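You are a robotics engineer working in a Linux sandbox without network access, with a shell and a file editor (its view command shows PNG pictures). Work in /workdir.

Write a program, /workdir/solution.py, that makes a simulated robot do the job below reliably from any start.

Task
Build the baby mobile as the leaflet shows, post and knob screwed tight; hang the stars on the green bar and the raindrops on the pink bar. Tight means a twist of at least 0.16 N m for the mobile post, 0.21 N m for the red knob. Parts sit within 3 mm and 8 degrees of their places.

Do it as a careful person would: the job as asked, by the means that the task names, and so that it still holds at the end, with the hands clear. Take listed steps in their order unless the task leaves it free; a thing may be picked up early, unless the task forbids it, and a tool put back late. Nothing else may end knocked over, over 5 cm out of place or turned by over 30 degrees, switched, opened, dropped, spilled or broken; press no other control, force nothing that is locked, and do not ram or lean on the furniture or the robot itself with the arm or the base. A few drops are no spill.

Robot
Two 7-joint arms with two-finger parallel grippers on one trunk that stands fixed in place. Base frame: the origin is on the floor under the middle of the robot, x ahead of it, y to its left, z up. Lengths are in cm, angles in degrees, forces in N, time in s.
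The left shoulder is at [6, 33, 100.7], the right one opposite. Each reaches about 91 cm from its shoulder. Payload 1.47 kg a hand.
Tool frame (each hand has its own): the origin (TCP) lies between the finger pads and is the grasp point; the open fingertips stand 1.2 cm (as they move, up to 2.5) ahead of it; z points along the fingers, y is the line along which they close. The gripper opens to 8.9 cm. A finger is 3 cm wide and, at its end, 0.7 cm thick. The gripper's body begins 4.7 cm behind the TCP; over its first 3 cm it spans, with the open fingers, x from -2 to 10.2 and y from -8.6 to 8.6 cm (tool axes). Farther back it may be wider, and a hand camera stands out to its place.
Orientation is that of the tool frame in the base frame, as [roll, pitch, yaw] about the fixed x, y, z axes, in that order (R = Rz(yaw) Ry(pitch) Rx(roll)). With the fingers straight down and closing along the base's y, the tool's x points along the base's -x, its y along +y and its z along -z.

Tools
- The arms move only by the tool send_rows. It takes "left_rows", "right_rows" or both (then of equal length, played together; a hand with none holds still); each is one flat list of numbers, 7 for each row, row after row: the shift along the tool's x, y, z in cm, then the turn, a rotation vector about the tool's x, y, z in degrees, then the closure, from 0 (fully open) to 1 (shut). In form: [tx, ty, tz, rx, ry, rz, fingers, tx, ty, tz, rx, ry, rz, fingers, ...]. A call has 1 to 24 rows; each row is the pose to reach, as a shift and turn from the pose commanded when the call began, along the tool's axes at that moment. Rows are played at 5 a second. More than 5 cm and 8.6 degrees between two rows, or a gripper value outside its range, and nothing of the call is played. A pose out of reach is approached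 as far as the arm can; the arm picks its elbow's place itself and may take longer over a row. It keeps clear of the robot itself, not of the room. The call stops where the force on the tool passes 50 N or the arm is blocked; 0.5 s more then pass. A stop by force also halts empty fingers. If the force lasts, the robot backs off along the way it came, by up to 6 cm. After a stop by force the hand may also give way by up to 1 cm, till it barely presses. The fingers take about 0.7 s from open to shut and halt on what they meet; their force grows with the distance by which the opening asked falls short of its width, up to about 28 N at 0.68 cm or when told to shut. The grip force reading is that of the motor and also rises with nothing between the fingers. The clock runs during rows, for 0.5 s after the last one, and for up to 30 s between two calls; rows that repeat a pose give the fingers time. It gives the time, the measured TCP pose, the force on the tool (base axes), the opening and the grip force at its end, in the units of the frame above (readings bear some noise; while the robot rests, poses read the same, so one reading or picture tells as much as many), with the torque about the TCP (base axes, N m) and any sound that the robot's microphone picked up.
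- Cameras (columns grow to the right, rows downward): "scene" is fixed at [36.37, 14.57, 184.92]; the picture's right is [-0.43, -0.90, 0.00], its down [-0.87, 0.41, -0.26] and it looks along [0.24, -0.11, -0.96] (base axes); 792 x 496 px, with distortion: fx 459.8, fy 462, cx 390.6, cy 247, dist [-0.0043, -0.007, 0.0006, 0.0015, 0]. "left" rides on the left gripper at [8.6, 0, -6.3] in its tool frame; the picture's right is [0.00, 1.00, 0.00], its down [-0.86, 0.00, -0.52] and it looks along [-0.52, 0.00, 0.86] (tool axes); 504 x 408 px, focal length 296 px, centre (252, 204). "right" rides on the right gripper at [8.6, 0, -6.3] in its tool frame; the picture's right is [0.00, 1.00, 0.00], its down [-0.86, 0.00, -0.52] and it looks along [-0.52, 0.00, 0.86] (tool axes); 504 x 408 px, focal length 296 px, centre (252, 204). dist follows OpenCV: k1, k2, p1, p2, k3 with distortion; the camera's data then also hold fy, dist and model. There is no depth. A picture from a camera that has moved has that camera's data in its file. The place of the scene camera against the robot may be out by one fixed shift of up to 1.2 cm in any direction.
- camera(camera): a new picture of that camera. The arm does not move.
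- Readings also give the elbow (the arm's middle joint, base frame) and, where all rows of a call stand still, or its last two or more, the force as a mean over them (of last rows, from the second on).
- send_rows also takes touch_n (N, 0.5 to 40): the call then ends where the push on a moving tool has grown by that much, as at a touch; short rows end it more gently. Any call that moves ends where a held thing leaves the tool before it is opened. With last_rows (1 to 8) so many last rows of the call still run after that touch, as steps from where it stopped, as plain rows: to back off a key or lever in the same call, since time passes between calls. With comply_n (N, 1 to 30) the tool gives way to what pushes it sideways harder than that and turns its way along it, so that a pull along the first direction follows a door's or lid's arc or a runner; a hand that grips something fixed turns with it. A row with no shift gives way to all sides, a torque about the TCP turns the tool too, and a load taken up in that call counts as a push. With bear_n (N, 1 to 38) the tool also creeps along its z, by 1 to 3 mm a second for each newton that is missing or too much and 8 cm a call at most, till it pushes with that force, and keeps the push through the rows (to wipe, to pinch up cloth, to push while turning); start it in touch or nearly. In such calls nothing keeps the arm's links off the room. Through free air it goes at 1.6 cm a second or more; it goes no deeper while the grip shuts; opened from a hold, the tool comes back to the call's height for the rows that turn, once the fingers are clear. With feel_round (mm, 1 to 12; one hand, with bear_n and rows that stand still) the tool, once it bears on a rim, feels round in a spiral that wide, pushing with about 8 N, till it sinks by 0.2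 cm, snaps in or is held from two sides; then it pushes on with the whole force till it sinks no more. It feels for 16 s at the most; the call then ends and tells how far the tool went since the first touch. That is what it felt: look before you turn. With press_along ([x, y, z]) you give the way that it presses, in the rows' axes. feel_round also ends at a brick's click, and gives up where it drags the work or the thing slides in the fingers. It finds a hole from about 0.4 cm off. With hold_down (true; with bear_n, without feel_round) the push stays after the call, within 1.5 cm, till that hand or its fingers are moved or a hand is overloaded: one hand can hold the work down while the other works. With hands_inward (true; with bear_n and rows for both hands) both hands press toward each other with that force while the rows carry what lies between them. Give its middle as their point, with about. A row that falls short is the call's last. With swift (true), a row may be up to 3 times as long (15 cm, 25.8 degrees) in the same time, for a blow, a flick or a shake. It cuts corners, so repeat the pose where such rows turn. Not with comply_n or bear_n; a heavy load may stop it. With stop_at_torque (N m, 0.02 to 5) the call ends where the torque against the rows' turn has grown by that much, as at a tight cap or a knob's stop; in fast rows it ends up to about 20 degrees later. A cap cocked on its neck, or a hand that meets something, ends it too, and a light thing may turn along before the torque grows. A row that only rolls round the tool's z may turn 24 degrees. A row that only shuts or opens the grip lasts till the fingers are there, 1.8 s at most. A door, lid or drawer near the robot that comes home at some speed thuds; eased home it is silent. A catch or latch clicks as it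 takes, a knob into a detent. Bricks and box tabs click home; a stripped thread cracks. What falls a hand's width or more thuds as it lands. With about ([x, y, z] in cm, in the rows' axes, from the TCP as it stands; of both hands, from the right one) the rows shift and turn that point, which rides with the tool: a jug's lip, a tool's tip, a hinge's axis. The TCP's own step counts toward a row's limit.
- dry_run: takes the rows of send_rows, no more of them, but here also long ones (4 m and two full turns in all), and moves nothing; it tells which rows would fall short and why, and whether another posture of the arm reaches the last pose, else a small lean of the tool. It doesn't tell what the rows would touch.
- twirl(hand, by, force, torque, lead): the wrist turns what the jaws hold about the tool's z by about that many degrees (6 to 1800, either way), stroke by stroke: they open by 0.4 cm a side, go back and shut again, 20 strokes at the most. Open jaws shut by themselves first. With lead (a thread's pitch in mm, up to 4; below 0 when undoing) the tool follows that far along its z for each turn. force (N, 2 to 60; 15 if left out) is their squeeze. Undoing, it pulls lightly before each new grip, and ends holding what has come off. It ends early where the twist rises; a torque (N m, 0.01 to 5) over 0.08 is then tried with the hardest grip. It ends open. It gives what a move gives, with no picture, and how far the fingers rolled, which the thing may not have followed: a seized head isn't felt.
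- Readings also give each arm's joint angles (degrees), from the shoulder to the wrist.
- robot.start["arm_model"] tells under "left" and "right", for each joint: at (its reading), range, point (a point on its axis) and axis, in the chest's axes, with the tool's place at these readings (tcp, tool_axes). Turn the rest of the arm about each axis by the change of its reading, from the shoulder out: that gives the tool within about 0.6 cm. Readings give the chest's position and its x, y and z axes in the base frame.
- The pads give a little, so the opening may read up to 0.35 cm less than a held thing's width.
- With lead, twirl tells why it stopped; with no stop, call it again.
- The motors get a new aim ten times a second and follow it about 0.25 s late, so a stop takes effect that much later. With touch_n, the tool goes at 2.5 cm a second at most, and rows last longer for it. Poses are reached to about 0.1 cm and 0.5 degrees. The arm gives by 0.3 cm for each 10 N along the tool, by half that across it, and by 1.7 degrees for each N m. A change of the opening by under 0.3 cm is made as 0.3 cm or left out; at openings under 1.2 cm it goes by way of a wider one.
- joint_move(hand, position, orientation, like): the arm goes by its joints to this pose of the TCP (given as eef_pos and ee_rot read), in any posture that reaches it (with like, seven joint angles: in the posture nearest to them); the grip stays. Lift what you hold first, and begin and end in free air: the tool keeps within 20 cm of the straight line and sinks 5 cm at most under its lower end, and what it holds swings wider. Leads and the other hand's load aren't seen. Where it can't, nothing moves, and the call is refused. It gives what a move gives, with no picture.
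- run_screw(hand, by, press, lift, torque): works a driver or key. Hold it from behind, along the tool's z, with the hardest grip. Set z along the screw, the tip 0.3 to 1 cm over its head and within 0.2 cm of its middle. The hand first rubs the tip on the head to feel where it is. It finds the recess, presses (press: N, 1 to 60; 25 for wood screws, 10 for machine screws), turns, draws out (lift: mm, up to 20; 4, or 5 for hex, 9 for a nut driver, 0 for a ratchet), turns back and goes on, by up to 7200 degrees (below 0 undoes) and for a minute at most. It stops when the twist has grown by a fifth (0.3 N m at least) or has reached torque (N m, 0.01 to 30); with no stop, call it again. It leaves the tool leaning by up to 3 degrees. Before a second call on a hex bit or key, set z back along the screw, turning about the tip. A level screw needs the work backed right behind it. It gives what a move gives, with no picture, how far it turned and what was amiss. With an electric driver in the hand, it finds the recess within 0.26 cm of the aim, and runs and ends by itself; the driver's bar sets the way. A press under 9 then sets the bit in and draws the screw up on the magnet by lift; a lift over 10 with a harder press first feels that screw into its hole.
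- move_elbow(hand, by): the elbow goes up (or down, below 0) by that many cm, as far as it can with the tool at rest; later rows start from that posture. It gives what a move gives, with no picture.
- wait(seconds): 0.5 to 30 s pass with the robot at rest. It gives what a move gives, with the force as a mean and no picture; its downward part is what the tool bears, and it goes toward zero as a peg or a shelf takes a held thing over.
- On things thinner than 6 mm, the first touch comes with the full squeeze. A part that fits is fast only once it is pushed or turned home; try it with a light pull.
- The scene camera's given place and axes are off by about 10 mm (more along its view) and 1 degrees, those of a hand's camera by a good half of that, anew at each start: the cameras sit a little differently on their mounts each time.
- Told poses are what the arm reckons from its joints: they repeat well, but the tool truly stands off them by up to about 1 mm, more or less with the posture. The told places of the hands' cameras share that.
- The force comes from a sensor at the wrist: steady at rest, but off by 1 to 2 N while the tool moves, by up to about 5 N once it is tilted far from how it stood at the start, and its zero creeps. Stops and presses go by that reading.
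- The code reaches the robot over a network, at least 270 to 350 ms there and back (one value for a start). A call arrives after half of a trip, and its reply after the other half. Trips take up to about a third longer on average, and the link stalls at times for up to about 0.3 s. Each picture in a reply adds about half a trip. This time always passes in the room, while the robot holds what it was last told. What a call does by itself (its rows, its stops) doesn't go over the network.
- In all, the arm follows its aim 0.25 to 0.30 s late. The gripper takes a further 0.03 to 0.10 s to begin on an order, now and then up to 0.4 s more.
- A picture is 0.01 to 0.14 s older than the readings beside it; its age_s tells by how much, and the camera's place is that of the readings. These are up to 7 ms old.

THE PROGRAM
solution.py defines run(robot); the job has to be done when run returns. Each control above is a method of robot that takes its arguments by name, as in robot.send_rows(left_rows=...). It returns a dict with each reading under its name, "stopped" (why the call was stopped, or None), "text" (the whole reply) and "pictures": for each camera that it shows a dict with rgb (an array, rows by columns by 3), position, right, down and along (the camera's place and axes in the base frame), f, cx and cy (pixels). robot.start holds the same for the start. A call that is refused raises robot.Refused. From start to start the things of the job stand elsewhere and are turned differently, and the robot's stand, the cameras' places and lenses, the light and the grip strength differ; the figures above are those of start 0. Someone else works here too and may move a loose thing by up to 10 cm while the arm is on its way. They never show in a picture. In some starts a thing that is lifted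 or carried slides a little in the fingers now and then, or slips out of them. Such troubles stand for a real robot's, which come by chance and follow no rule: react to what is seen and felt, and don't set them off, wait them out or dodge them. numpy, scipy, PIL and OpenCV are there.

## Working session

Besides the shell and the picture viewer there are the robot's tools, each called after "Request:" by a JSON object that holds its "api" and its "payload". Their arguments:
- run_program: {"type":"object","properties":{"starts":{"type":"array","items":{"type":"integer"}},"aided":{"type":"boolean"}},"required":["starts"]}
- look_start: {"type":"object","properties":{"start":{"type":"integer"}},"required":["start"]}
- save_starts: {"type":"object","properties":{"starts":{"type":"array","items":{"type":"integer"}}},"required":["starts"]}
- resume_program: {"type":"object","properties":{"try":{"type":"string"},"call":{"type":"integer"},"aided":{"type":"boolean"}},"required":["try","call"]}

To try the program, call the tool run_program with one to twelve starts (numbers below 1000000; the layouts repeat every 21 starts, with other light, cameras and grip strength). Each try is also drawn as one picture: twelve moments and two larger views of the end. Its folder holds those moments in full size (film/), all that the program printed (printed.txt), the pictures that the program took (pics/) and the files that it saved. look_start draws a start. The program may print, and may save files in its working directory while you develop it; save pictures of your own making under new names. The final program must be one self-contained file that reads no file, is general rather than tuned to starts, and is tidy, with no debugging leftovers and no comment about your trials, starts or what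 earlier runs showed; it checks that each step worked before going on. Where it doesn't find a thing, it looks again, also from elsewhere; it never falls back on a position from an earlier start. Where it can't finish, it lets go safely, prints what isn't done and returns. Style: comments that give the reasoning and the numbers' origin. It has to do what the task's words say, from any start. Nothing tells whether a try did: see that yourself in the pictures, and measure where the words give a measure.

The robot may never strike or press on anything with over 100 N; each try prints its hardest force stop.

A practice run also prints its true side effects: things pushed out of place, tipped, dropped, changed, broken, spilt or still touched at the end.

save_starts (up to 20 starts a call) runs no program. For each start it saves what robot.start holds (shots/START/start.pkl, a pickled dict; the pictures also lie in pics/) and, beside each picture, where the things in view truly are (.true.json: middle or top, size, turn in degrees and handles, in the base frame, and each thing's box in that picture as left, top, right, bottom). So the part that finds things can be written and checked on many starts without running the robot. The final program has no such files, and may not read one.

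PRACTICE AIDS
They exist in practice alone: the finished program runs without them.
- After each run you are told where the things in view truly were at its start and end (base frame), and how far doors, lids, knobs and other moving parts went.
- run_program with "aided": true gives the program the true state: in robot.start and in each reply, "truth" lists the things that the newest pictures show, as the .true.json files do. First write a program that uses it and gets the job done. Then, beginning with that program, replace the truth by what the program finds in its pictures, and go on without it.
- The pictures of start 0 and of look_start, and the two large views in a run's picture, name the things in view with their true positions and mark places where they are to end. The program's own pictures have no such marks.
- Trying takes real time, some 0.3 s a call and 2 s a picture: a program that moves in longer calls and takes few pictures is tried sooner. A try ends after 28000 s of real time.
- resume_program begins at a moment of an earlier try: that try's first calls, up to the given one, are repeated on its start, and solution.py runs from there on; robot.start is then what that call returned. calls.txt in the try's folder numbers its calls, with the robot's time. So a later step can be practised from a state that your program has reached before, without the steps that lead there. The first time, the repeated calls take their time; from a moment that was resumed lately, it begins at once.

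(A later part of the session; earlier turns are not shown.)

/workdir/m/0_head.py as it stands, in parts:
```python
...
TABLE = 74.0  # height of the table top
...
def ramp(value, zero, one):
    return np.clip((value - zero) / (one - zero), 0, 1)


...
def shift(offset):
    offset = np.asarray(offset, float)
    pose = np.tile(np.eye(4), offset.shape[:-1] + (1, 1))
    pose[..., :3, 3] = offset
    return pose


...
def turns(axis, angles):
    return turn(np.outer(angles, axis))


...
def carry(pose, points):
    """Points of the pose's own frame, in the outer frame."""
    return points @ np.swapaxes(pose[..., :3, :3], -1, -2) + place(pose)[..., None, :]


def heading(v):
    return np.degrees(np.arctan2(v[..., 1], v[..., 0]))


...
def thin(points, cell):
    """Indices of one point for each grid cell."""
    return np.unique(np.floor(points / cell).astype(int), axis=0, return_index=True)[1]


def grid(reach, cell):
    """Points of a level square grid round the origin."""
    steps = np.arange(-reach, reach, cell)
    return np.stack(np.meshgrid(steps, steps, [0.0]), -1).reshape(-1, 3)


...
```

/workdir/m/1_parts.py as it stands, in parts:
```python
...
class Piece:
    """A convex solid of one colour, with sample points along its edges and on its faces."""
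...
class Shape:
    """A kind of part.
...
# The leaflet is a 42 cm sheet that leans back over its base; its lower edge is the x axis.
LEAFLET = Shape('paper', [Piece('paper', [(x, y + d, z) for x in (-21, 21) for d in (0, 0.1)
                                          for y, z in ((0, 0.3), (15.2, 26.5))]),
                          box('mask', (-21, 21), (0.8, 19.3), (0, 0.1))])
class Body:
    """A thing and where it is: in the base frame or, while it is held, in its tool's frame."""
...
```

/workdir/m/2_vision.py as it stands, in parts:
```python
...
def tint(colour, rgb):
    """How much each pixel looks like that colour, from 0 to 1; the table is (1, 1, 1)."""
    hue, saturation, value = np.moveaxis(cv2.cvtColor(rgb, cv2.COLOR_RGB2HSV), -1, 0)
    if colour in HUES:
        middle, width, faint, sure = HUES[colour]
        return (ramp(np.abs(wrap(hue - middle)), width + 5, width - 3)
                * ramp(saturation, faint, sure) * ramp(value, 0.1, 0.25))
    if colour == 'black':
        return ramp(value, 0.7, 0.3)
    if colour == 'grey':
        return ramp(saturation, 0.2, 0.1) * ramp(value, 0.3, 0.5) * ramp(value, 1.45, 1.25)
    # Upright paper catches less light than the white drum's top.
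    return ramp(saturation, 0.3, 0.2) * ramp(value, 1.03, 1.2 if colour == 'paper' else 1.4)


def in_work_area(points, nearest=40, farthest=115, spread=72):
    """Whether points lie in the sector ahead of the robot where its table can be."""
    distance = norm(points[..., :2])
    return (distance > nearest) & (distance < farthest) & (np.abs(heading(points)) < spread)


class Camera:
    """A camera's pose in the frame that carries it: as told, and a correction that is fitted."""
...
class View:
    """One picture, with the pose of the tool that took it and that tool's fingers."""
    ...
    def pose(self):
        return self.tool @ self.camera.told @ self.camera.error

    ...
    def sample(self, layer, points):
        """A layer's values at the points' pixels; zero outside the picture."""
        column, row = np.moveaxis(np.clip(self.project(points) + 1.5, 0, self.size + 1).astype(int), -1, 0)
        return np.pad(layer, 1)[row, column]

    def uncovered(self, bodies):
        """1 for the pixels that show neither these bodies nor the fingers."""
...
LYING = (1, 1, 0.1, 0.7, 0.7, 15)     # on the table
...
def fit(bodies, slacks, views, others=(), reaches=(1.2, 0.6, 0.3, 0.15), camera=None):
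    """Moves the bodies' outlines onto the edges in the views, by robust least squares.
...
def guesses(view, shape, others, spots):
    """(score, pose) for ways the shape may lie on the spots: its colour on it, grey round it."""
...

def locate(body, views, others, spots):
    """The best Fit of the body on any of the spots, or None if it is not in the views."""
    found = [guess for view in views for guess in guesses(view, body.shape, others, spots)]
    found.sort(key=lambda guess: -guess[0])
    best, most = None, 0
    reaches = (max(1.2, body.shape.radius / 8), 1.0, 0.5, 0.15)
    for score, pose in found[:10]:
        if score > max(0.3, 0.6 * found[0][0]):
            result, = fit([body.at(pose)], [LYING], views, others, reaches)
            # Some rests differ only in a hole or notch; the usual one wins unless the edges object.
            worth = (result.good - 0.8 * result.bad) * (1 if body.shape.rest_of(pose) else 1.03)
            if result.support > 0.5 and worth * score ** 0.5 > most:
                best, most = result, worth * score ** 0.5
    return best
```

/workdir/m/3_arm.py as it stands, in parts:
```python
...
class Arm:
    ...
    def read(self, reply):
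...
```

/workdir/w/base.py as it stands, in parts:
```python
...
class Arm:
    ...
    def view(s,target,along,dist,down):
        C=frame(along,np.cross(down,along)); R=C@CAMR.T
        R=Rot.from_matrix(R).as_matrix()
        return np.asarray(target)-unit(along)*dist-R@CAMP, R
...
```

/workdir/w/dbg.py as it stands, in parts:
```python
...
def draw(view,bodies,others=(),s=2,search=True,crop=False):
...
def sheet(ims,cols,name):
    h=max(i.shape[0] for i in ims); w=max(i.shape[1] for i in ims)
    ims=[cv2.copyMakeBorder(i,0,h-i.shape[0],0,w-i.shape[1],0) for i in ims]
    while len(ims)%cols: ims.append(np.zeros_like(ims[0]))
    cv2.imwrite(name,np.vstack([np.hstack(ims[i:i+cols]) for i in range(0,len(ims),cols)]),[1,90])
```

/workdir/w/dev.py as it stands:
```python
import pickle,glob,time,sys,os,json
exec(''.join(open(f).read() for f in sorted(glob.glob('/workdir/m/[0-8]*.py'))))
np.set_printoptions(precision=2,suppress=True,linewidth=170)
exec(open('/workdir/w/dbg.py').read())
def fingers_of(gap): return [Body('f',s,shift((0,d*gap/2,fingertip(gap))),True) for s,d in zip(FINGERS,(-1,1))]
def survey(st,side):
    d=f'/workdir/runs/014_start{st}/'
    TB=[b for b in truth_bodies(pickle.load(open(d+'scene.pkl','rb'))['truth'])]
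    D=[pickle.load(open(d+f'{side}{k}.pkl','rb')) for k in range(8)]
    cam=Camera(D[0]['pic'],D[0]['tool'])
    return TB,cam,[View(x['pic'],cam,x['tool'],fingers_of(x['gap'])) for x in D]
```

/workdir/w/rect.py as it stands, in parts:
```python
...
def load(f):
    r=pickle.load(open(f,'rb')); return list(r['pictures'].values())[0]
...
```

```bash
cd /workdir; python - <<'E'
import re
s=open('m/2_vision.py').read()
s=s.replace('''def locate(body, views, others, spots):
    """The best Fit of the body on any of the spots, or None if it is not in the views."""
    found = [guess for view in views for guess in guesses(view, body.shape, others, spots)]
''','''def leaflet_guesses(view, shape, others, spots):
    """Its paper is as pale as the robot's arms, so the leaflet is known by its printed pictures."""
    def on_sheet(*rows):  # (height, places across), read off a picture of it
        return np.array([(x, (z - 0.3) * LEAN, z) for z, xs in rows for x in xs])

    printed = on_sheet((19, (-17, -13)), (12.6, (-15, -5, 5, 15)), (9.7, (-15, -5, 5, 15)),
                       (6.3, (-10,)), (4.2, (9, 11)), (2.3, (-10,)))
    blank = on_sheet((2, (-19, -15, -4, 0, 4, 16, 19)), (5.5, (-19, -15, -4, 16, 19)))
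    paper, grey = tint('paper', view.rgb) * view.uncovered(others), tint('grey', view.rgb)
    ink = cv2.dilate(tint('ink', view.rgb), np.ones((5, 5), np.uint8))
    spots = spots[thin(spots, 1.0)]
    spots = spots[view.sample(paper, spots + 3 * Z) > 0.2]
    if not len(spots):
        return []
    poses = (shift(spots)[:, None] @ turns(Z, range(-160, -10, 3))).reshape(-1, 4, 4)
    scores = (view.sample(ink, carry(poses, printed)).mean(1)
              * view.sample(paper * (1 - ink), carry(poses, blank)).mean(1)
              * view.sample(grey, carry(poses, np.outer(range(-18, 19, 6), X) - 2 * Y)).mean(1))
    return [(scores.max() ** (1 / 3), poses[scores.argmax()])]


def locate(body, views, others, spots):
    """The best Fit of the body on any of the spots, or None if it is not in the views."""
    guess = leaflet_guesses if body.shape is LEAFLET else guesses
    found = [each for view in views for each in guess(view, body.shape, others, spots)]
''')
s=s.replace('''    if colour == 'black':
''','''    if colour == 'ink':
        return ramp(saturation, 0.25, 0.45)
    if colour == 'black':
''')
open('m/2_vision.py','w').write(s)
s=open('m/1_parts.py').read()
s=s.replace('''LEAFLET = Shape('paper', [Piece('paper', [(x, y + d, z) for x in (-21, 21) for d in (0, 0.1)
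                                          for y, z in ((0, 0.3), (15.2, 26.5))]),''','''LEAN = np.tan(np.radians(30))
LEAFLET = Shape('paper', [Piece('paper', [(x, y + (z - 0.3) * LEAN, z) for x in (-21, 21)
                                          for y in (0, 0.1) for z in (0.3, 26.5)]),''')
open('m/1_parts.py','w').write(s)
E
cat > w/t8l.py <<'E'
exec(open('/workdir/w/dev.py').read())
spots=grid(115,.6); spots=spots[in_work_area(spots)]+TABLE*Z
ims=[]
for st in range(21):
    S=pickle.load(open(f'shots/{st}/start.pkl','rb')); p=S['pictures']['scene']; v=View(p,Camera(p))
    t=time.time(); g=leaflet_guesses(v,LEAFLET,[],spots)
    r=fit([Body('l',LEAFLET,g[0][1])],[LYING],[v],[],(2.5,1,.5,.15))[0]
    print(st,round(time.time()-t,1),round(g[0][0],2),round(r.support,2),r.body.middle,heading(r.body.pose[:3,0]).round(),flush=True)
    ims.append(draw(v,[r.body],s=.625))
sheet(ims,4,'w/a.jpg')
E
OMP_NUM_THREADS=1 python w/t8l.py
```

```text
0 0.9 0.94 0.77 [100.88 -26.09  87.27] -88.0
1 0.8 0.96 0.96 [98.17 -8.11 87.28] -77.0
2 0.4 0.95 0.89 [105.66 -31.94  87.24] -90.0
3 0.8 0.94 0.97 [ 87.27 -42.34  87.25] -91.0
4 0.4 0.94 0.84 [105.49 -22.89  87.27] -96.0
5 0.6 0.93 0.95 [ 94.8  -17.65  87.21] -82.0
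6 0.9 0.88 0.97 [100.18 -28.9   87.27] -107.0
7 0.6 0.95 0.95 [ 92.1  -37.71  87.26] -80.0
8 0.6 0.9 0.88 [101.09 -46.81  87.25] -89.0
9 0.8 0.91 0.92 [ 99.54 -23.62  87.28] -88.0
10 0.7 0.84 0.72 [101.12  42.67  87.25] -61.0
11 0.8 0.96 0.89 [100.03 -32.14  87.19] -83.0
12 1.0 0.99 0.97 [100.4  -24.47  87.23] -90.0
13 1.0 0.94 0.57 [ 94.94 -45.24  87.29] -94.0
14 0.5 0.87 0.8 [104.84 -35.71  87.28] -101.0
15 0.5 0.87 0.72 [105.86 -17.25  87.25] -91.0
16 0.7 0.85 0.8 [102.01 -16.43  87.28] -104.0
17 0.6 0.91 0.66 [100.74 -15.35  87.25] -90.0
18 0.5 0.9 0.81 [ 99.91 -26.65  87.27] -91.0
19 0.4 0.9 0.97 [ 96.22 -23.1   87.26] -90.0
20 0.7 0.97 0.88 [ 94.48 -27.56  87.27] -90.0
```

View /workdir/w/a.jpg

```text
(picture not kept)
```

```bash
cd /workdir; for r in 009_start20 010_start20 012_start41 013_start41; do echo "=== $r"; sed -n '/^def run/,$p' runs/$r/solution.py | cut -c1-220; tail -45 runs/$r/printed.txt | cut -c1-200; done; ls runs/015_start0/pics | head -5; ls runs/015_start0/pics | wc -l; head -5 runs/015_start0/calls.txt | cut -c1-200
```

```text
=== 009_start20
def run(robot):
    L=X(robot,'left',MODEL); R=X(robot,'right',MODEL)
    L.show('start')
    for k in range(3):
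        rows=[]
        for i in range(1,5): rows+=[0,0,0,0,0,12.*i,1.0]
        L.call('send_rows',left_rows=rows,bear_n=5); truth(robot,'foot','post')
    snap(robot,'left','c0')
    for k in range(4):
        L.call('twirl',hand='left',by=360,force=25,torque=0.25,lead=2); truth(robot,'foot','post')
    snap(robot,'left','c1')
start [58.06, 0.87, 95.71] [179.9, 0.1, -40.2] F [-0.3, 0.2, -1.2] T [-0.03, -0.03, 0.0] gap 0.96 28.4 q7 -10.3 taken
send_rows [58.01, 0.88, 94.66] [179.8, -0.1, -88.1] F [-0.5, 0.6, -0.7] T [-0.1, 0.05, 0.0] gap 0.96 28.3 q7 -55.9 t: 99.7
  TRUE mobile foot [67.3, -0.7, 75.9] -73.0 0 [74.0, 77.7]
  TRUE mobile post [58.0, 1.0, 85.8] -133.0 1 [74.4, 97.3]
send_rows [58.1, 1.0, 94.29] [179.9, 0.0, -136.4] F [-1.9, 1.8, 5.1] T [0.15, 0.16, 0.06] gap 0.96 28.6 q7 -101.6 t: 102.1
  TRUE mobile foot [67.4, -0.8, 75.9] -73.0 0 [74.0, 77.7]
  TRUE mobile post [58.1, 1.1, 85.4] -177.0 1 [74.0, 96.9]
send_rows [58.13, 0.9, 94.22] [179.9, 0.2, 175.5] F [-0.5, 0.6, 3.8] T [0.02, 0.0, 0.03] gap 1.0 28.0 q7 -146.8 t: 104.3
  TRUE mobile foot [67.5, -0.8, 75.9] -72.0 0 [74.0, 77.7]
  TRUE mobile post [58.0, 1.0, 85.4] 145.0 0 [74.0, 96.8]
twirl [58.07, 0.99, 94.26] [179.6, -0.1, 175.2] F [-0.6, 0.2, -0.1] T [-0.02, -0.08, 0.0] gap 1.68 0.1 q7 -144.0 t: 132.3 | fingers rolled: 360.0 | strokes: 3
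  TRUE mobile foot [67.5, -0.8, 75.9] -72.0 0 [74.0, 77.7]
  TRUE mobile post [58.1, 1.2, 85.4] 158.0 0 [74.0, 96.8]
twirl [57.87, 1.1, 94.17] [179.4, -0.1, 174.8] F [-0.3, 0.0, -0.3] T [0.0, -0.03, -0.01] gap 1.56 0.1 q7 -143.2 t: 160.6 | fingers rolled: 360.0 | strokes: 3
  TRUE mobile foot [67.5, -0.8, 75.9] -72.0 0 [74.0, 77.7]
  TRUE mobile post [58.2, 1.3, 85.4] 160.0 0 [74.0, 96.8]
twirl [57.95, 1.18, 94.05] [179.5, -0.1, 174.5] F [-0.2, 0.3, 0.1] T [-0.04, -0.02, 0.0] gap 1.56 0.0 q7 -143.1 t: 188.3 | fingers rolled: 360.0 | strokes: 3
  TRUE mobile foot [67.5, -0.8, 75.9] -72.0 0 [74.0, 77.7]
  TRUE mobile post [58.2, 1.4, 85.4] 161.0 0 [74.0, 96.8]
twirl [57.96, 1.15, 93.92] [179.5, 0.2, 174.3] F [0.1, 0.5, 0.4] T [-0.07, 0.02, -0.01] gap 1.56 0.1 q7 -142.8 t: 216.0 | fingers rolled: 360.0 | strokes: 3
  TRUE mobile foot [67.5, -0.8, 75.9] -72.0 0 [74.0, 77.7]
  TRUE mobile post [58.2, 1.3, 85.4] 162.0 0 [74.0, 96.8]
=== 010_start20
def run(robot):
    L=X(robot,'left',MODEL); R=X(robot,'right',MODEL)
    R.jm([35,-45,105],FWD)
    c=np.array([51.2,7.7,75.6]); ax=d2(96)*math.cos(math.radians(3.7))-UP*math.sin(math.radians(3.7))
    nrm=np.cross(np.cross(ax,UP),ax); nrm=unit(nrm)
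    z=unit(-nrm-ax); Rg=frame(z,UP)
    g=c+ax*1.0
    p=g-z*0.9+UP*0.9
    L.jm(p-z*8+UP*8,Rg); L.gap(5); L.go(p-z*4); L.go(p,step=1)
    L.fingers(1.0)
    pg,Rg=L.meas()
    b=Rg.T@(c-11.4*ax-pg); a=Rg.T@ax
    L.go(p+UP*15,step=2)
    Q=Rot.align_vectors([UP],[ax])[0].as_matrix(); R2=Q@Rg
    spot=np.array([53,6,74.])
    L.go(spot+UP*2-R2@b,R2,step=2,dstep=5)
    L.go(spot-UP*0.5-R2@b,step=0.15,touch_n=3)
    L.gap(3.2); L.gap(5); L.go(L.p-R2[:,2]*6+UP*3); T=truth(robot,'post')
    c=np.array(T[0]['centre'])
    Rt=frame([0,0,-1],d2(-40))
    L.go([c[0],c[1]+8,102],Rt);L.go([c[0],c[1],102],Rt)
    L.gap(3); L.go([c[0],c[1],94.0],step=1); L.fingers(1.0); L.show('pin')
    L.go(L.p+UP*5.5,step=1); L.go([55,25,100])
    Rt=frame([0,0,-1],d2(28))
    R.go([62,-4,90],Rt); R.gap(2.5); R.go([67.3,-0.8,82],step=2)
    R.go([67.3,-0.8,79.1],step=0.5); R.fingers(1.0); R.show('stud')
    R.go([63,0,R.p[2]],step=0.5); R.show('drag'); R.go([58,1,R.p[2]],step=0.5); R.show('drag')
    R.gap(2.5); R.go(R.p+UP*10); R.go([40,-35,100])
    T=truth(robot,'foot','post')
    c=np.array(T[0]['centre'])
    L.go([c[0],c[1],99.5],frame([0,0,-1],d2(100))); L.go([c[0],c[1],98.3],step=1); L.show('over'); truth(robot,'foot','post')
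    L.go(L.p-UP*2.5,step=0.12,touch_n=3); L.show('touch'); truth(robot,'foot','post')
    for k in range(4):
        rows=[]
        for i in range(1,6): rows+=[0,0,0,0,0,12.*i,1.0]
        L.call('send_rows',left_rows=rows,bear_n=5); truth(robot,'foot','post')
    snap(robot,'left','c0')
    for k in range(4):
        L.call('twirl',hand='left',by=360,force=25,torque=0.25,lead=2); truth(robot,'foot','post')
    snap(robot,'left','c1')
STOP stopped in row 17 (left hand): the force on the tool changed by as much as was asked; the commanded pose now lies on the row's line, as far along as the tool got
SHORT t: 28.0 | left hand out of reach, approached as far as the arm can: row 3 (row 3: the arm is stretched; short by 1.2 cm and 0.0 degrees)
  TRUE mobile post [53.1, 6.0, 85.4] -84.0 0 [74.0, 96.8]
pin [53.03, 6.0, 93.97] [179.8, -0.1, -40.0] F [-0.1, -0.3, -0.2] T [0.03, -0.01, 0.0] gap 0.96 27.7 q7 -9.8 t: 37.6
STOP stopped in row 6 (left hand): the held thing left the tool; the commanded pose is now the measured one
stud [67.21, -0.86, 79.07] [179.8, -0.1, 28.3] F [-0.1, -0.6, 0.1] T [0.08, -0.04, 0.03] gap 0.76 28.5 q7 7.4 t: 54.1
drag [63.01, -0.03, 78.85] [179.8, -0.1, 28.2] F [1.5, -0.8, 0.0] T [0.06, -0.02, -0.03] gap 0.72 28.2 q7 11.5 t: 56.8
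drag [58.0, 1.1, 79.01] [179.8, 0.0, 28.2] F [-0.1, 0.0, -1.2] T [0.0, 0.01, 0.0] gap 0.72 27.8 q7 16.6 t: 60.8
  TRUE mobile foot [58.2, 1.2, 75.9] -77.0 0 [74.0, 77.7]
  TRUE mobile post [50.8, 7.4, 85.4] -82.0 0 [74.0, 96.8]
over [58.17, 1.06, 98.29] [180.0, -0.3, 100.1] F [-0.3, 0.3, -0.3] T [-0.05, -0.05, 0.0] gap 0.0 22.5 q7 129.3 t: 73.8
  TRUE mobile foot [58.2, 1.2, 75.9] -77.0 0 [74.0, 77.7]
  TRUE mobile post [50.8, 7.4, 85.4] -82.0 0 [74.0, 96.8]
touch [58.21, 1.1, 95.79] [180.0, -0.3, 100.1] F [-0.1, 0.3, -0.2] T [-0.04, 0.0, 0.0] gap 0.0 22.8 q7 129.2 t: 79.4
  TRUE mobile foot [58.2, 1.2, 75.9] -77.0 0 [74.0, 77.7]
  TRUE mobile post [50.8, 7.4, 85.4] -82.0 0 [74.0, 96.8]
send_rows [58.14, 1.13, 94.46] [-179.9, -0.4, 39.7] F [-0.2, -0.1, -0.8] T [0.02, -0.01, -0.01] gap 0.0 22.6 q7 71.8 t: 81.9
  TRUE mobile foot [58.2, 1.2, 75.9] -77.0 0 [74.0, 77.7]
  TRUE mobile post [50.8, 7.4, 85.4] -82.0 0 [74.0, 96.8]
send_rows [58.18, 1.06, 93.3] [-179.7, -0.1, -20.1] F [-0.3, 0.3, -0.7] T [-0.03, -0.04, -0.01] gap 0.0 22.8 q7 14.9 t: 84.4
  TRUE mobile foot [58.2, 1.2, 75.9] -77.0 0 [74.0, 77.7]
  TRUE mobile post [50.8, 7.4, 85.4] -82.0 0 [74.0, 96.8]
send_rows [58.15, 1.1, 91.97] [-179.8, 0.1, -79.9] F [-0.2, 0.5, 0.5] T [-0.07, -0.02, -0.01] gap 0.0 22.3 q7 -41.6 t: 86.8
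  TRUE mobile foot [58.2, 1.2, 75.9] -77.0 0 [74.0, 77.7]
  TRUE mobile post [50.8, 7.4, 85.4] -82.0 0 [74.0, 96.8]
send_rows [58.18, 1.18, 90.81] [179.9, 0.2, -140.0] F [-0.4, 0.2, -0.1] T [-0.03, -0.04, 0.0] gap 0.0 22.3 q7 -98.0 t: 89.2
  TRUE mobile foot [58.2, 1.2, 75.9] -77.0 0 [74.0, 77.7]
  TRUE mobile post [50.8, 7.4, 85.4] -82.0 0 [74.0, 96.8]
twirl [58.2, 1.1, 90.8] [179.9, 0.2, -139.8] F [-0.4, 0.0, -0.1] T [0.0, -0.05, 0.0] gap 0.0 22.9 q7 -97.7 t: 92.7 | fingers rolled: 0.0 | strokes: 0 | stopped: the jaws are shut, and hold nothing
  TRUE mobile foot [58.2, 1.2, 75.9] -77.0 0 [74.0, 77.7]
  TRUE mobile post [50.8, 7.4, 85.4] -82.0 0 [74.0, 96.8]
twirl [58.2, 1.1, 90.8] [179.9, 0.2, -139.8] F [-0.5, 0.0, 0.1] T [0.0, -0.06, 0.0] gap 0.0 22.5 q7 -97.7 t: 95.6 | fingers rolled: 0.0 | strokes: 0 | stopped: the jaws are shut, and hold nothing
  TRUE mobile foot [58.2, 1.2, 75.9] -77.0 0 [74.0, 77.7]
  TRUE mobile post [50.8, 7.4, 85.4] -82.0 0 [74.0, 96.8]
twirl [58.2, 1.1, 90.8] [179.9, 0.2, -139.8] F [-0.5, 0.0, -0.2] T [0.0, -0.06, 0.0] gap 0.0 22.6 q7 -97.7 t: 98.5 | fingers rolled: 0.0 | strokes: 0 | stopped: the jaws are shut, and hold nothing
  TRUE mobile foot [58.2, 1.2, 75.9] -77.0 0 [74.0, 77.7]
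  TRUE mobile post [50.8, 7.4, 85.4] -82.0 0 [74.0, 96.8]
twirl [58.2, 1.1, 90.8] [179.9, 0.2, -139.8] F [-0.5, -0.1, -0.1] T [0.01, -0.07, -0.01] gap 0.0 22.7 q7 -97.7 t: 101.4 | fingers rolled: 0.0 | strokes: 0 | stopped: the jaws are shut, and hold nothin
  TRUE mobile foot [58.2, 1.2, 75.9] -77.0 0 [74.0, 77.7]
  TRUE mobile post [50.8, 7.4, 85.4] -82.0 0 [74.0, 96.8]
=== 012_start41
def run(robot):
    L=X(robot,'left',MODEL); R=X(robot,'right',MODEL)
    L.show('start'); T=truth(robot,'foot','post'); c=np.array(T[0]['centre'])
    L.gap(4.0)
    top=T[1]['foot_top_z'][1]
    L.go([c[0],c[1],top-5.8-1.0+2.5],step=0.5,touch_n=4); L.show('down')
    for k in range(2): L.go(R=rotv(UP,110)@L.R)
    L.fingers(1.0); L.show('shaft'); snap(robot,'left','d0')
    for k in range(14):
        rows=[]
        for i in range(1,6): rows+=[0,0,0,0,0,4.*i,1.0]
        rows+=rows[-7:]*3
        rep=L.call('send_rows',left_rows=rows,bear_n=20,stop_at_torque=0.3); truth(robot,'foot','post')
        if abs(rep['left_torque'][2])>0.3: break
    L.call('wait',seconds=2)
    L.call('wait',seconds=2)
start [58.28, 1.04, 96.37] [179.9, 0.7, -140.5] F [-0.5, -0.7, -0.1] T [0.11, -0.1, -0.01] gap 1.56 0.1 q7 -100.7 taken
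  TRUE mobile foot [58.3, 1.1, 75.9] -78.0 0 [74.0, 77.7]
  TRUE mobile post [58.3, 1.1, 87.8] 177.0 0 [76.4, 99.2]
down [58.3, 1.15, 94.91] [179.8, 0.7, -140.4] F [-0.2, -0.4, -0.1] T [0.08, -0.04, 0.01] gap 3.98 0.0 q7 -100.5 t: 172.9
shaft [58.35, 1.1, 94.91] [179.8, 0.7, 79.6] F [0.7, -0.7, 0.0] T [0.07, -0.02, 0.01] gap 2.5 27.7 q7 108.0 t: 181.8
send_rows [58.35, 1.1, 94.58] [179.3, 0.5, 59.8] F [-7.3, 4.8, 18.9] T [0.21, 0.25, 0.01] gap 2.5 28.7 q7 89.2 t: 184.7
  TRUE mobile foot [58.3, 1.1, 75.9] -78.0 0 [74.0, 77.8]
  TRUE mobile post [58.3, 1.1, 87.8] 159.0 0 [76.4, 99.2]
send_rows [58.34, 1.1, 94.54] [179.1, 0.1, 39.6] F [-6.8, 4.2, 18.7] T [0.34, 0.33, 0.04] gap 2.5 28.1 q7 70.1 t: 187.6
  TRUE mobile foot [58.3, 1.1, 75.9] -78.0 0 [74.0, 77.8]
  TRUE mobile post [58.3, 1.1, 87.8] 139.0 0 [76.4, 99.2]
send_rows [58.34, 1.1, 94.53] [179.2, 0.0, 19.7] F [-7.2, 4.5, 19.0] T [0.11, 0.4, 0.04] gap 2.5 27.6 q7 51.1 t: 190.5
  TRUE mobile foot [58.3, 1.1, 75.9] -78.0 0 [74.0, 77.8]
  TRUE mobile post [58.3, 1.0, 87.8] 119.0 0 [76.4, 99.2]
send_rows [58.35, 1.11, 94.53] [179.2, 0.0, -0.4] F [-7.0, 5.2, 20.2] T [0.03, 0.51, 0.04] gap 2.5 27.9 q7 31.9 t: 193.5
  TRUE mobile foot [58.3, 1.1, 75.9] -78.0 0 [74.0, 77.8]
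  TRUE mobile post [58.3, 1.0, 87.8] 99.0 0 [76.4, 99.2]
send_rows [58.37, 1.11, 94.51] [179.2, -0.1, -20.0] F [-6.1, 4.3, 20.5] T [0.12, 0.76, 0.04] gap 2.5 27.3 q7 13.3 t: 196.5
  TRUE mobile foot [58.3, 1.1, 75.9] -78.0 0 [74.0, 77.8]
  TRUE mobile post [58.3, 1.0, 87.8] 79.0 0 [76.4, 99.2]
send_rows [58.38, 1.11, 94.51] [179.2, -0.1, -40.1] F [-5.2, 3.8, 20.4] T [0.35, 0.77, 0.03] gap 2.5 27.6 q7 -5.8 t: 199.4
  TRUE mobile foot [58.3, 1.1, 75.9] -78.0 0 [74.0, 77.7]
  TRUE mobile post [58.3, 1.0, 87.8] 59.0 0 [76.4, 99.2]
send_rows [58.38, 1.1, 94.5] [179.3, -0.2, -60.5] F [-4.2, 3.3, 20.2] T [0.42, 0.78, 0.03] gap 2.5 27.7 q7 -25.1 t: 202.4
  TRUE mobile foot [58.3, 1.1, 75.9] -78.0 0 [74.0, 77.7]
  TRUE mobile post [58.3, 1.0, 87.8] 39.0 0 [76.4, 99.2]
send_rows [58.38, 1.09, 94.49] [179.4, -0.3, -80.3] F [-3.8, 3.1, 21.1] T [0.44, 0.98, 0.07] gap 2.5 27.8 q7 -43.8 t: 205.3
  TRUE mobile foot [58.3, 1.1, 75.9] -78.0 0 [74.0, 77.8]
  TRUE mobile post [58.3, 1.0, 87.8] 19.0 0 [76.4, 99.2]
send_rows [58.38, 1.06, 94.49] [179.6, -0.4, -99.7] F [-4.1, 3.2, 20.6] T [0.35, 0.95, 0.2] gap 2.5 28.0 q7 -62.2 t: 209.0
  TRUE mobile foot [58.3, 1.1, 75.9] -78.0 0 [74.0, 77.8]
  TRUE mobile post [58.3, 1.0, 87.8] 1.0 0 [76.4, 99.2]
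send_rows [58.33, 0.97, 94.48] [-179.5, -0.8, -119.6] F [-6.0, 4.1, 20.4] T [0.09, 0.68, 0.34] gap 2.5 28.0 q7 -81.0 t: 212.9
  TRUE mobile foot [58.3, 1.1, 75.9] -78.0 0 [74.0, 77.8]
  TRUE mobile post [58.3, 1.0, 87.8] -6.0 0 [76.4, 99.2]
wait [58.33, 0.97, 94.48] [-179.5, -0.8, -119.8] F [-6.0, 4.3, 20.4] T [0.1, 0.66, 0.22] gap 2.5 28.2 q7 -81.2 t: 216.3
wait [58.33, 0.97, 94.48] [-179.5, -0.7, -119.9] F [-5.8, 4.2, 20.4] T [0.11, 0.66, 0.17] gap 2.5 27.3 q7 -81.3 t: 219.1
=== 013_start41
def run(robot):
    L=X(robot,'left',MODEL); R=X(robot,'right',MODEL)
    L.call('send_rows',left_rows=[0,0,-0.5,0,0,0,0.5]*2); L.grip=0.5
    L.go([58.3,1.05,103],step=1); L.go([58,15,103],FWD)
    P=np.array(truth(robot,'post')[0]['centre'])[:2]
    z=unit(d2(-15)*0.5-UP*0.866); Rg=frame(z,UP)
    c=np.array([82.4,13.1,74]); p=c+UP*3.25-z*0.3
    L.go(p-z*10,Rg); L.gap(7.5); L.go(p,step=1); L.fingers(1.0); L.show('drum'); off=L.R.T@(L.p-c)
    L.go(L.p-z*10,step=2); L.go([62,14,104],step=2); snap(robot,'left','drum0')
    put(L,robot,off,P+[0.12,0],L.R,99.2,93.4,'drum')
    L.gap(7); L.go(L.p+UP*7,step=1); truth(robot,'drum','post')
    Rg=frame([0,0,-1],d2(-90)); c=np.array([54,26,74.]); p=c+[0,0,2.8]
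    L.go([54,26,100],Rg); L.gap(4.5); L.go(p+UP*3); L.go(p,step=1); L.fingers(1.0); L.show('green'); off=L.R.T@(L.p-c)
    L.go([54,26,103],step=2); snap(robot,'left','green0')
    put(L,robot,off,P+[0,0.12],L.R,99.2,96.4,'green')
    L.gap(4.5); L.go(L.p+UP*4.5,step=1); T=truth(robot,'green')
    a=83; Rg=frame([0,0,-1],d2(a-180)); c=np.array([61.8,33.8,74.]); p=c+[0,0,2.8]+d2(a)*3.3
    L.go([58,34,100],Rg); L.go(p+UP*3); L.go(p,step=1); L.fingers(1.0); L.show('pink'); off=L.R.T@(L.p-c)
    L.go([55,26,103],step=2); snap(robot,'left','pink0')
    put(L,robot,off,P,frame([0,0,-1],d2(T[0]['yaw']+90+1)),99.2,96.4,'pink')
    L.gap(4.5); L.go(L.p+UP*4.5,step=1); T=truth(robot,'bar','drum','post'); snap(robot,'left','pink3')
    c=np.array([72.6,24.2,74.]); p=c+[0,0,3.0]
    L.go([60,24,101],FWD); L.gap(5.5); L.go(p+UP*4); snap(robot,'left','knob0'); L.go(p,step=1); L.fingers(1.0); L.show('knob'); off=L.R.T@(L.p-c); snap(robot,'left','knob1')
    L.go([60,24,90],step=2); L.go([55,20,103],frame([0,0,-1],d2(110)),step=2);
    L.go(np.r_[P,99.8]+L.R@off,step=2); truth(robot,'knob','post'); snap(robot,'left','knob2')
    L.go(L.p-UP*2,step=0.12,touch_n=3); L.show('touch'); truth(robot,'knob','post')
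    for k in range(3):
        rows=[]
        for i in range(1,8): rows+=[0,0,0,0,0,12.*i,1.0]
        L.call('send_rows',left_rows=rows,bear_n=5); truth(robot,'knob','post')
    snap(robot,'left','knob3')
  TRUE green cross bar [58.3, 1.1, 97.2] -90.0 0 [96.4, 98.0]
pink [62.09, 37.07, 76.77] [-179.9, 0.2, -97.1] F [-0.1, -0.5, 0.0] T [0.18, -0.01, 0.01] gap 2.42 28.3 q7 -99.3 t: 299.4
pink over [55.18, 1.02, 102.68] [179.8, -0.3, 1.0] F [0.0, -0.1, -0.8] T [0.03, 0.0, 0.0] gap 2.42 28.0 q7 36.8 t: 307.3
  TRUE pink cross bar [58.4, 1.0, 100.6] -179.0 0 [99.7, 101.5]
STOP stopped in row 17 (left hand): the force on the tool changed by as much as was asked; the commanded pose now lies on the row's line, as far along as the tool got
down [55.14, 0.97, 99.93] [179.9, -0.2, 1.4] F [-0.1, -0.3, 0.4] T [0.08, -0.01, 0.0] gap 2.42 28.1 q7 37.3 t: 312.5 | stopped in row 17 (left hand): the force on the tool changed by as much as was as
  TRUE pink cross bar [58.3, 1.0, 98.0] -179.0 0 [97.1, 98.9]
  TRUE mobile post [58.4, 1.1, 87.8] -7.0 0 [76.4, 99.2]
send_rows [55.15, 0.96, 99.91] [179.6, -0.4, 1.3] F [-0.9, -0.2, 3.7] T [0.01, -0.05, -0.01] gap 2.42 28.3 q7 37.2 t: 314.9
  TRUE pink cross bar [58.4, 1.0, 98.0] -179.0 1 [97.0, 98.9]
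  TRUE mobile post [58.4, 1.1, 87.8] -7.0 0 [76.4, 99.2]
STOP stopped in row 3 (left hand): the force on the tool changed by as much as was asked; the commanded pose now lies on the row's line, as far along as the tool got
down [55.16, 0.94, 99.93] [179.8, -0.2, 1.4] F [0.0, -0.2, 0.7] T [0.08, 0.01, 0.0] gap 2.42 28.0 q7 37.3 t: 316.8 | stopped in row 3 (left hand): the force on the tool changed by as much as was asked
  TRUE pink cross bar [58.4, 1.0, 98.0] -179.0 0 [97.1, 98.9]
  TRUE mobile post [58.4, 1.1, 87.8] -7.0 0 [76.4, 99.2]
send_rows [55.17, 0.98, 99.91] [179.6, -0.4, 1.3] F [-0.8, -0.7, 4.2] T [0.0, -0.02, -0.02] gap 2.42 28.5 q7 37.1 t: 319.3
  TRUE pink cross bar [58.4, 1.0, 98.0] -179.0 1 [97.0, 98.9]
  TRUE mobile post [58.4, 1.1, 87.8] -7.0 0 [76.4, 99.2]
STOP stopped in row 3 (left hand): the force on the tool changed by as much as was asked; the commanded pose now lies on the row's line, as far along as the tool got
down [55.17, 0.97, 99.91] [179.6, -0.5, 1.3] F [0.4, -0.4, 1.0] T [0.08, 0.04, 0.0] gap 2.42 27.8 q7 37.2 t: 321.2 | stopped in row 3 (left hand): the force on the tool changed by as much as was asked
  TRUE pink cross bar [58.4, 1.0, 98.0] -179.0 1 [97.0, 98.9]
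  TRUE mobile post [58.4, 1.1, 87.8] -7.0 0 [76.4, 99.2]
send_rows [55.16, 0.94, 99.92] [179.5, -0.2, 1.3] F [-0.6, -0.3, 4.0] T [0.05, -0.02, -0.01] gap 2.42 28.0 q7 37.1 t: 323.6
  TRUE pink cross bar [58.4, 1.0, 98.0] -179.0 1 [97.0, 98.9]
  TRUE mobile post [58.4, 1.1, 87.8] -7.0 0 [76.4, 99.2]
  TRUE mobile drum [58.4, 1.1, 94.9] -153.0 0 [93.4, 96.4]
  TRUE green cross bar [58.4, 1.1, 97.2] -89.0 0 [96.4, 98.0]
  TRUE pink cross bar [58.4, 1.0, 97.6] -178.0 16 [96.5, 98.8]
  TRUE mobile post [58.4, 1.1, 87.8] -7.0 0 [76.4, 99.2]
knob [72.42, 24.14, 76.76] [179.9, -0.3, -0.3] F [0.3, -0.1, -0.1] T [0.03, 0.0, 0.0] gap 3.12 27.9 q7 8.4 t: 338.6
  TRUE mobile post [58.4, 1.1, 87.8] -7.0 0 [76.4, 99.2]
  TRUE red knob [58.5, 1.1, 101.2] -170.0 0 [99.8, 102.6]
STOP stopped in row 10 (left hand): the force on the tool changed by as much as was asked; the commanded pose now lies on the row's line, as far along as the tool got
touch [58.53, 0.95, 101.88] [180.0, -0.1, 109.9] F [-0.4, 0.0, 0.0] T [0.06, -0.01, 0.0] gap 3.12 27.7 q7 142.1 t: 352.6 | stopped in row 10 (left hand): the force on the tool changed by as much as wa
  TRUE mobile post [58.4, 1.1, 87.8] -7.0 0 [76.4, 99.2]
  TRUE red knob [58.5, 1.1, 100.5] -171.0 0 [99.1, 101.9]
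send_rows [58.52, 1.02, 101.51] [-179.7, 0.1, 26.1] F [-3.2, 1.1, 4.2] T [0.15, 0.08, 0.03] gap 3.12 28.1 q7 61.4 t: 355.4
  TRUE mobile post [58.5, 1.1, 87.8] -7.0 1 [76.4, 99.2]
  TRUE red knob [58.6, 1.1, 100.1] 104.0 1 [98.7, 101.6]
send_rows [58.69, 1.25, 101.48] [-179.7, -0.1, -57.7] F [0.5, 3.0, 4.6] T [0.04, 0.1, 0.02] gap 3.12 27.5 q7 -19.1 t: 358.1
  TRUE mobile post [58.8, 1.2, 87.8] -11.0 1 [76.4, 99.3]
  TRUE red knob [58.7, 1.1, 100.1] 20.0 1 [98.7, 101.5]
send_rows [58.88, 1.2, 101.45] [-179.9, 0.3, -141.7] F [2.6, 2.1, 5.2] T [0.07, -0.11, 0.02] gap 3.12 28.1 q7 -99.3 t: 360.9
  TRUE mobile post [58.8, 1.2, 87.8] -13.0 1 [76.4, 99.3]
  TRUE red knob [58.7, 1.1, 100.1] -64.0 1 [98.7, 101.5]
000_left.json
000_left.png
000_right.json
000_right.png
000_scene.json
56
1 3.6 s joint_move
2 7.1 s send_rows
3 8.6 s move_elbow
4 9.9 s wait
5 10.2 s camera
```

```bash
cd /workdir; grep -l -i pink runs/*/solution.py; sed -n '/^def put/,/^def run/p' runs/013_start41/solution.py; for r in runs/00[4-8]*; do if sed -n '/^def run/,$p' $r/solution.py | grep -q pink; then echo "== $r"; sed -n '/^def run/,$p' $r/solution.py | cut -c1-200; grep -v STOP $r/printed.txt | cut -c1-140 | tail -70; fi; done; grep -v STOP runs/013_start41/printed.txt | cut -c1-140 | head -50
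```

```text
runs/004_start20/solution.py
runs/013_start41/solution.py
runs/014_start0/solution.py
runs/014_start10/solution.py
runs/014_start13/solution.py
runs/014_start3/solution.py
runs/014_start41/solution.py
runs/014_start6/solution.py
runs/015_start0/solution.py
def put(L,robot,off,xy,R,zbot,zend,name):
    # off: TCP minus the bottom centre of the part, tool axes
    L.go(np.r_[xy,zbot+0.6]+R@off,R,step=2); L.show(name+' over'); truth(robot,name); snap(robot,'left',name+'1')
    for k in range(3):
        n=L.p[2]-(zend-0.3+(R@off)[2])
        rep=L.go(L.p-UP*n,step=0.2,touch_n=3); L.show('down'); truth(robot,name,'post')
        if n<0.6 or L.p[2]-(zend+(R@off)[2])<0.15: break
        L.call('send_rows',left_rows=[0,0,0,0,0,0,1.0]*5,bear_n=4,press_along=list(L.R.T@-UP)); truth(robot,name,'post')
    snap(robot,'left',name+'2')
def run(robot):
== runs/004_start20
def run(robot):
    T={}
    for t in robot.start['truth']: T.setdefault(t['name'],[]).append(np.array(t['centre']))
    L=Arm(robot,'left'); R=Arm(robot,'right')
    def top(A,name,c,d,along=(0,0,-1),down=(1,0,0)):
        p,Rm=A.view(c,along,d,down)
        rep=A.go(p,Rm); print(name,p,A.meas()[0],rep['stopped'])
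        snap(robot,A.side,name)
    L.go([45,30,100])
    top(R,'star',T['wooden star'][0],15)
    top(R,'drop',T['wooden raindrop'][0],15)
    top(R,'star_o',T['wooden star'][0],18,(1,0,-1))
    top(R,'foot',T['mobile foot'][0],20)
    top(R,'foot_o',T['mobile foot'][0],18,(1,0,-0.6))
    R.go([50,-25,100],DOWN)
    top(L,'post',T['mobile post'][0],22)
    top(L,'post_a',T['mobile post'][0]+[0,8,0],16)
    top(L,'post_b',T['mobile post'][0]+[0,-8,0],16)
    top(L,'green',T['green cross bar'][0],22)
    top(L,'green_e',T['green cross bar'][0]+[0,10,0],15)
    top(L,'green_o',T['green cross bar'][0],20,(1,0,-0.7))
    top(L,'pink_o',T['pink cross bar'][0],20,(1,0,-0.7))
    top(L,'knob_o',T['red knob'][0],19,(1,0,-0.6))
    top(L,'knob',T['red knob'][0],16)
    top(L,'drum',T['mobile drum'][0],16,(0.3,0,-1))
    top(L,'drum_o',T['mobile drum'][0],19,(1,0,-0.6))
    L.go([50,20,100],DOWN)
    top(L,'post_end',T['mobile post'][0]+[1.2,-11.3,0.6],22,(-0.1,1,-0.6),(0,1,0.0)) if False else None
    L.go([50,35,100],DOWN)
    top(R,'post_end',T['mobile post'][0]+[1.2,-11.3,0.6],20,(-0.1,1,-0.6),(0,1,0.0))
star [ 62.18 -17.3   79.95] [ 62.2  -17.36  79.99] None
drop [ 62.18 -27.7   79.95] [ 62.2  -27.63  80.02] None
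star_o [ 55.22 -17.3   83.45] [ 55.29 -17.27  83.48] None
foot [71.38 -0.8  86.05] [64.82 -7.21 84.91] None
foot_o [62.41 -0.8  83.59] [57.16 -7.36 79.97] None
post [55.28  7.7  87.75] [55.34  7.71 87.86] None
post_a [55.28 15.7  81.75] [55.2  15.68 81.73] None
post_b [55.28 -0.3  81.75] [55.24 -0.23 81.71] None
green [58.08 26.   86.95] [58.13 25.96 86.94] None
green_e [58.08 36.   79.95] [58.07 35.94 79.9 ] None
green_o [48.02 26.   83.97] [48.03 25.95 83.9 ] None
pink_o [55.82 33.8  83.97] [55.78 33.81 83.95] None
knob_o [66.85 24.2  83.61] [66.82 24.17 83.56] None
knob [76.68 24.2  81.55] [73.09 24.17 82.29] None
drum [84.54 13.1  82.57] [74.04 22.36 82.9 ] None
drum_o [76.65 13.1  83.71] [66.08 22.34 83.08] None
post_end [ 53.84 -10.15  84.84] [ 45.63 -22.29  83.43] None
send_rows [58.42, 0.99, 94.49] [-178.8, -0.3, -120.2] F [-2.9, 2.1, 12.9] T [0.01, -0.16, 0.1] gap 4.49 0.1 q7 -81.4 t: 220.4
  TRUE mobile post [58.4, 1.1, 87.8] -7.0 0 [76.4, 99.2]
drum [82.25, 13.11, 77.49] [-179.9, -29.9, -15.3] F [-0.8, -2.0, 0.4] T [0.24, -0.11, 0.17] gap 5.58 27.4 q7 3.9 t: 236.6
drum over [58.51, 1.14, 103.38] [-179.9, -29.9, -15.4] F [-1.1, -1.3, -0.6] T [0.14, -0.19, 0.13] gap 5.58 27.6 q7 29.8 t: 244.8
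  TRUE mobile drum [58.6, 1.0, 101.3] -159.0 0 [99.8, 102.9]
down [58.47, 1.1, 102.59] [-179.9, -29.8, -15.4] F [-2.0, -1.4, -0.1] T [0.21, -0.14, 0.16] gap 5.58 28.2 q7 30.4 t: 247.8 | stopped in row 
  TRUE mobile drum [58.6, 1.0, 100.6] -159.0 0 [99.1, 102.1]
  TRUE mobile post [58.4, 1.1, 87.8] -7.0 0 [76.4, 99.2]
send_rows [58.49, 1.09, 102.63] [-179.9, -30.0, -15.3] F [-2.6, -0.8, 3.6] T [0.26, -0.13, 0.16] gap 5.58 28.0 q7 30.5 t: 250.3
  TRUE mobile drum [58.6, 1.0, 100.6] -159.0 0 [99.1, 102.1]
  TRUE mobile post [58.4, 1.1, 87.8] -7.0 0 [76.4, 99.2]
down [58.44, 1.1, 102.55] [-179.9, -29.8, -15.4] F [-1.7, -1.4, -1.0] T [0.21, -0.15, 0.15] gap 5.58 28.0 q7 30.4 t: 252.1 | stopped in row 
  TRUE mobile drum [58.6, 1.0, 100.6] -159.0 0 [99.1, 102.1]
  TRUE mobile post [58.4, 1.1, 87.8] -7.0 0 [76.4, 99.2]
send_rows [58.47, 1.12, 102.59] [180.0, -30.0, -15.3] F [-2.4, -1.1, 3.3] T [0.24, -0.1, 0.16] gap 5.58 27.8 q7 30.5 t: 254.5
  TRUE mobile drum [58.6, 1.0, 100.6] -159.0 0 [99.1, 102.1]
  TRUE mobile post [58.4, 1.1, 87.8] -7.0 0 [76.4, 99.2]
down [58.45, 1.1, 102.53] [-179.9, -29.8, -15.3] F [-1.2, -1.8, -0.8] T [0.22, -0.15, 0.16] gap 5.58 27.5 q7 30.5 t: 256.4 | stopped in row 
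  TRUE mobile drum [58.6, 1.0, 100.6] -159.0 0 [99.0, 102.1]
  TRUE mobile post [58.4, 1.1, 87.8] -7.0 0 [76.4, 99.2]
send_rows [58.42, 1.11, 101.75] [-179.9, -29.9, -15.3] F [-1.5, -1.9, -0.3] T [0.23, -0.17, 0.17] gap 5.58 27.9 q7 31.1 t: 258.8
  TRUE mobile drum [58.6, 1.0, 99.7] -159.0 0 [98.2, 101.3]
  TRUE mobile post [58.4, 1.1, 87.8] -7.0 0 [76.4, 99.2]
  TRUE mobile drum [58.4, 1.1, 94.9] -155.0 0 [93.4, 96.4]
  TRUE mobile post [58.4, 1.1, 87.8] -7.0 0 [76.4, 99.2]
green [53.94, 25.97, 76.79] [179.8, -0.1, -89.9] F [-0.3, -0.5, 0.0] T [0.04, -0.05, -0.01] gap 2.42 27.2 q7 -80.0 t: 272.9
green over [58.37, 1.16, 102.51] [180.0, -0.1, -90.0] F [0.1, -0.2, -0.8] T [0.06, 0.0, 0.0] gap 2.42 27.7 q7 -55.0 t: 280.5
  TRUE green cross bar [58.3, 1.2, 100.5] -90.0 1 [99.7, 101.3]
down [58.38, 1.13, 99.16] [179.9, -0.1, -90.0] F [-0.2, -1.2, 0.2] T [0.06, -0.01, 0.0] gap 2.42 27.8 q7 -54.8 t: 286.5 | stopped in row 19 
  TRUE green cross bar [58.3, 1.1, 97.2] -90.0 0 [96.4, 98.0]
  TRUE mobile post [58.4, 1.1, 87.8] -7.0 0 [76.4, 99.2]
  TRUE green cross bar [58.3, 1.1, 97.2] -90.0 0 [96.4, 98.0]
pink [62.09, 37.07, 76.77] [-179.9, 0.2, -97.1] F [-0.1, -0.5, 0.0] T [0.18, -0.01, 0.01] gap 2.42 28.3 q7 -99.3 t: 299.4
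pink over [55.18, 1.02, 102.68] [179.8, -0.3, 1.0] F [0.0, -0.1, -0.8] T [0.03, 0.0, 0.0] gap 2.42 28.0 q7 36.8 t: 307.3
  TRUE pink cross bar [58.4, 1.0, 100.6] -179.0 0 [99.7, 101.5]
down [55.14, 0.97, 99.93] [179.9, -0.2, 1.4] F [-0.1, -0.3, 0.4] T [0.08, -0.01, 0.0] gap 2.42 28.1 q7 37.3 t: 312.5 | stopped in row 17 (le
  TRUE pink cross bar [58.3, 1.0, 98.0] -179.0 0 [97.1, 98.9]
  TRUE mobile post [58.4, 1.1, 87.8] -7.0 0 [76.4, 99.2]
send_rows [55.15, 0.96, 99.91] [179.6, -0.4, 1.3] F [-0.9, -0.2, 3.7] T [0.01, -0.05, -0.01] gap 2.42 28.3 q7 37.2 t: 314.9
  TRUE pink cross bar [58.4, 1.0, 98.0] -179.0 1 [97.0, 98.9]
  TRUE mobile post [58.4, 1.1, 87.8] -7.0 0 [76.4, 99.2]
down [55.16, 0.94, 99.93] [179.8, -0.2, 1.4] F [0.0, -0.2, 0.7] T [0.08, 0.01, 0.0] gap 2.42 28.0 q7 37.3 t: 316.8 | stopped in row 3 (left 
  TRUE pink cross bar [58.4, 1.0, 98.0] -179.0 0 [97.1, 98.9]
  TRUE mobile post [58.4, 1.1, 87.8] -7.0 0 [76.4, 99.2]
send_rows [55.17, 0.98, 99.91] [179.6, -0.4, 1.3] F [-0.8, -0.7, 4.2] T [0.0, -0.02, -0.02] gap 2.42 28.5 q7 37.1 t: 319.3
  TRUE pink cross bar [58.4, 1.0, 98.0] -179.0 1 [97.0, 98.9]
  TRUE mobile post [58.4, 1.1, 87.8] -7.0 0 [76.4, 99.2]
down [55.17, 0.97, 99.91] [179.6, -0.5, 1.3] F [0.4, -0.4, 1.0] T [0.08, 0.04, 0.0] gap 2.42 27.8 q7 37.2 t: 321.2 | stopped in row 3 (left 
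  TRUE pink cross bar [58.4, 1.0, 98.0] -179.0 1 [97.0, 98.9]
  TRUE mobile post [58.4, 1.1, 87.8] -7.0 0 [76.4, 99.2]
```

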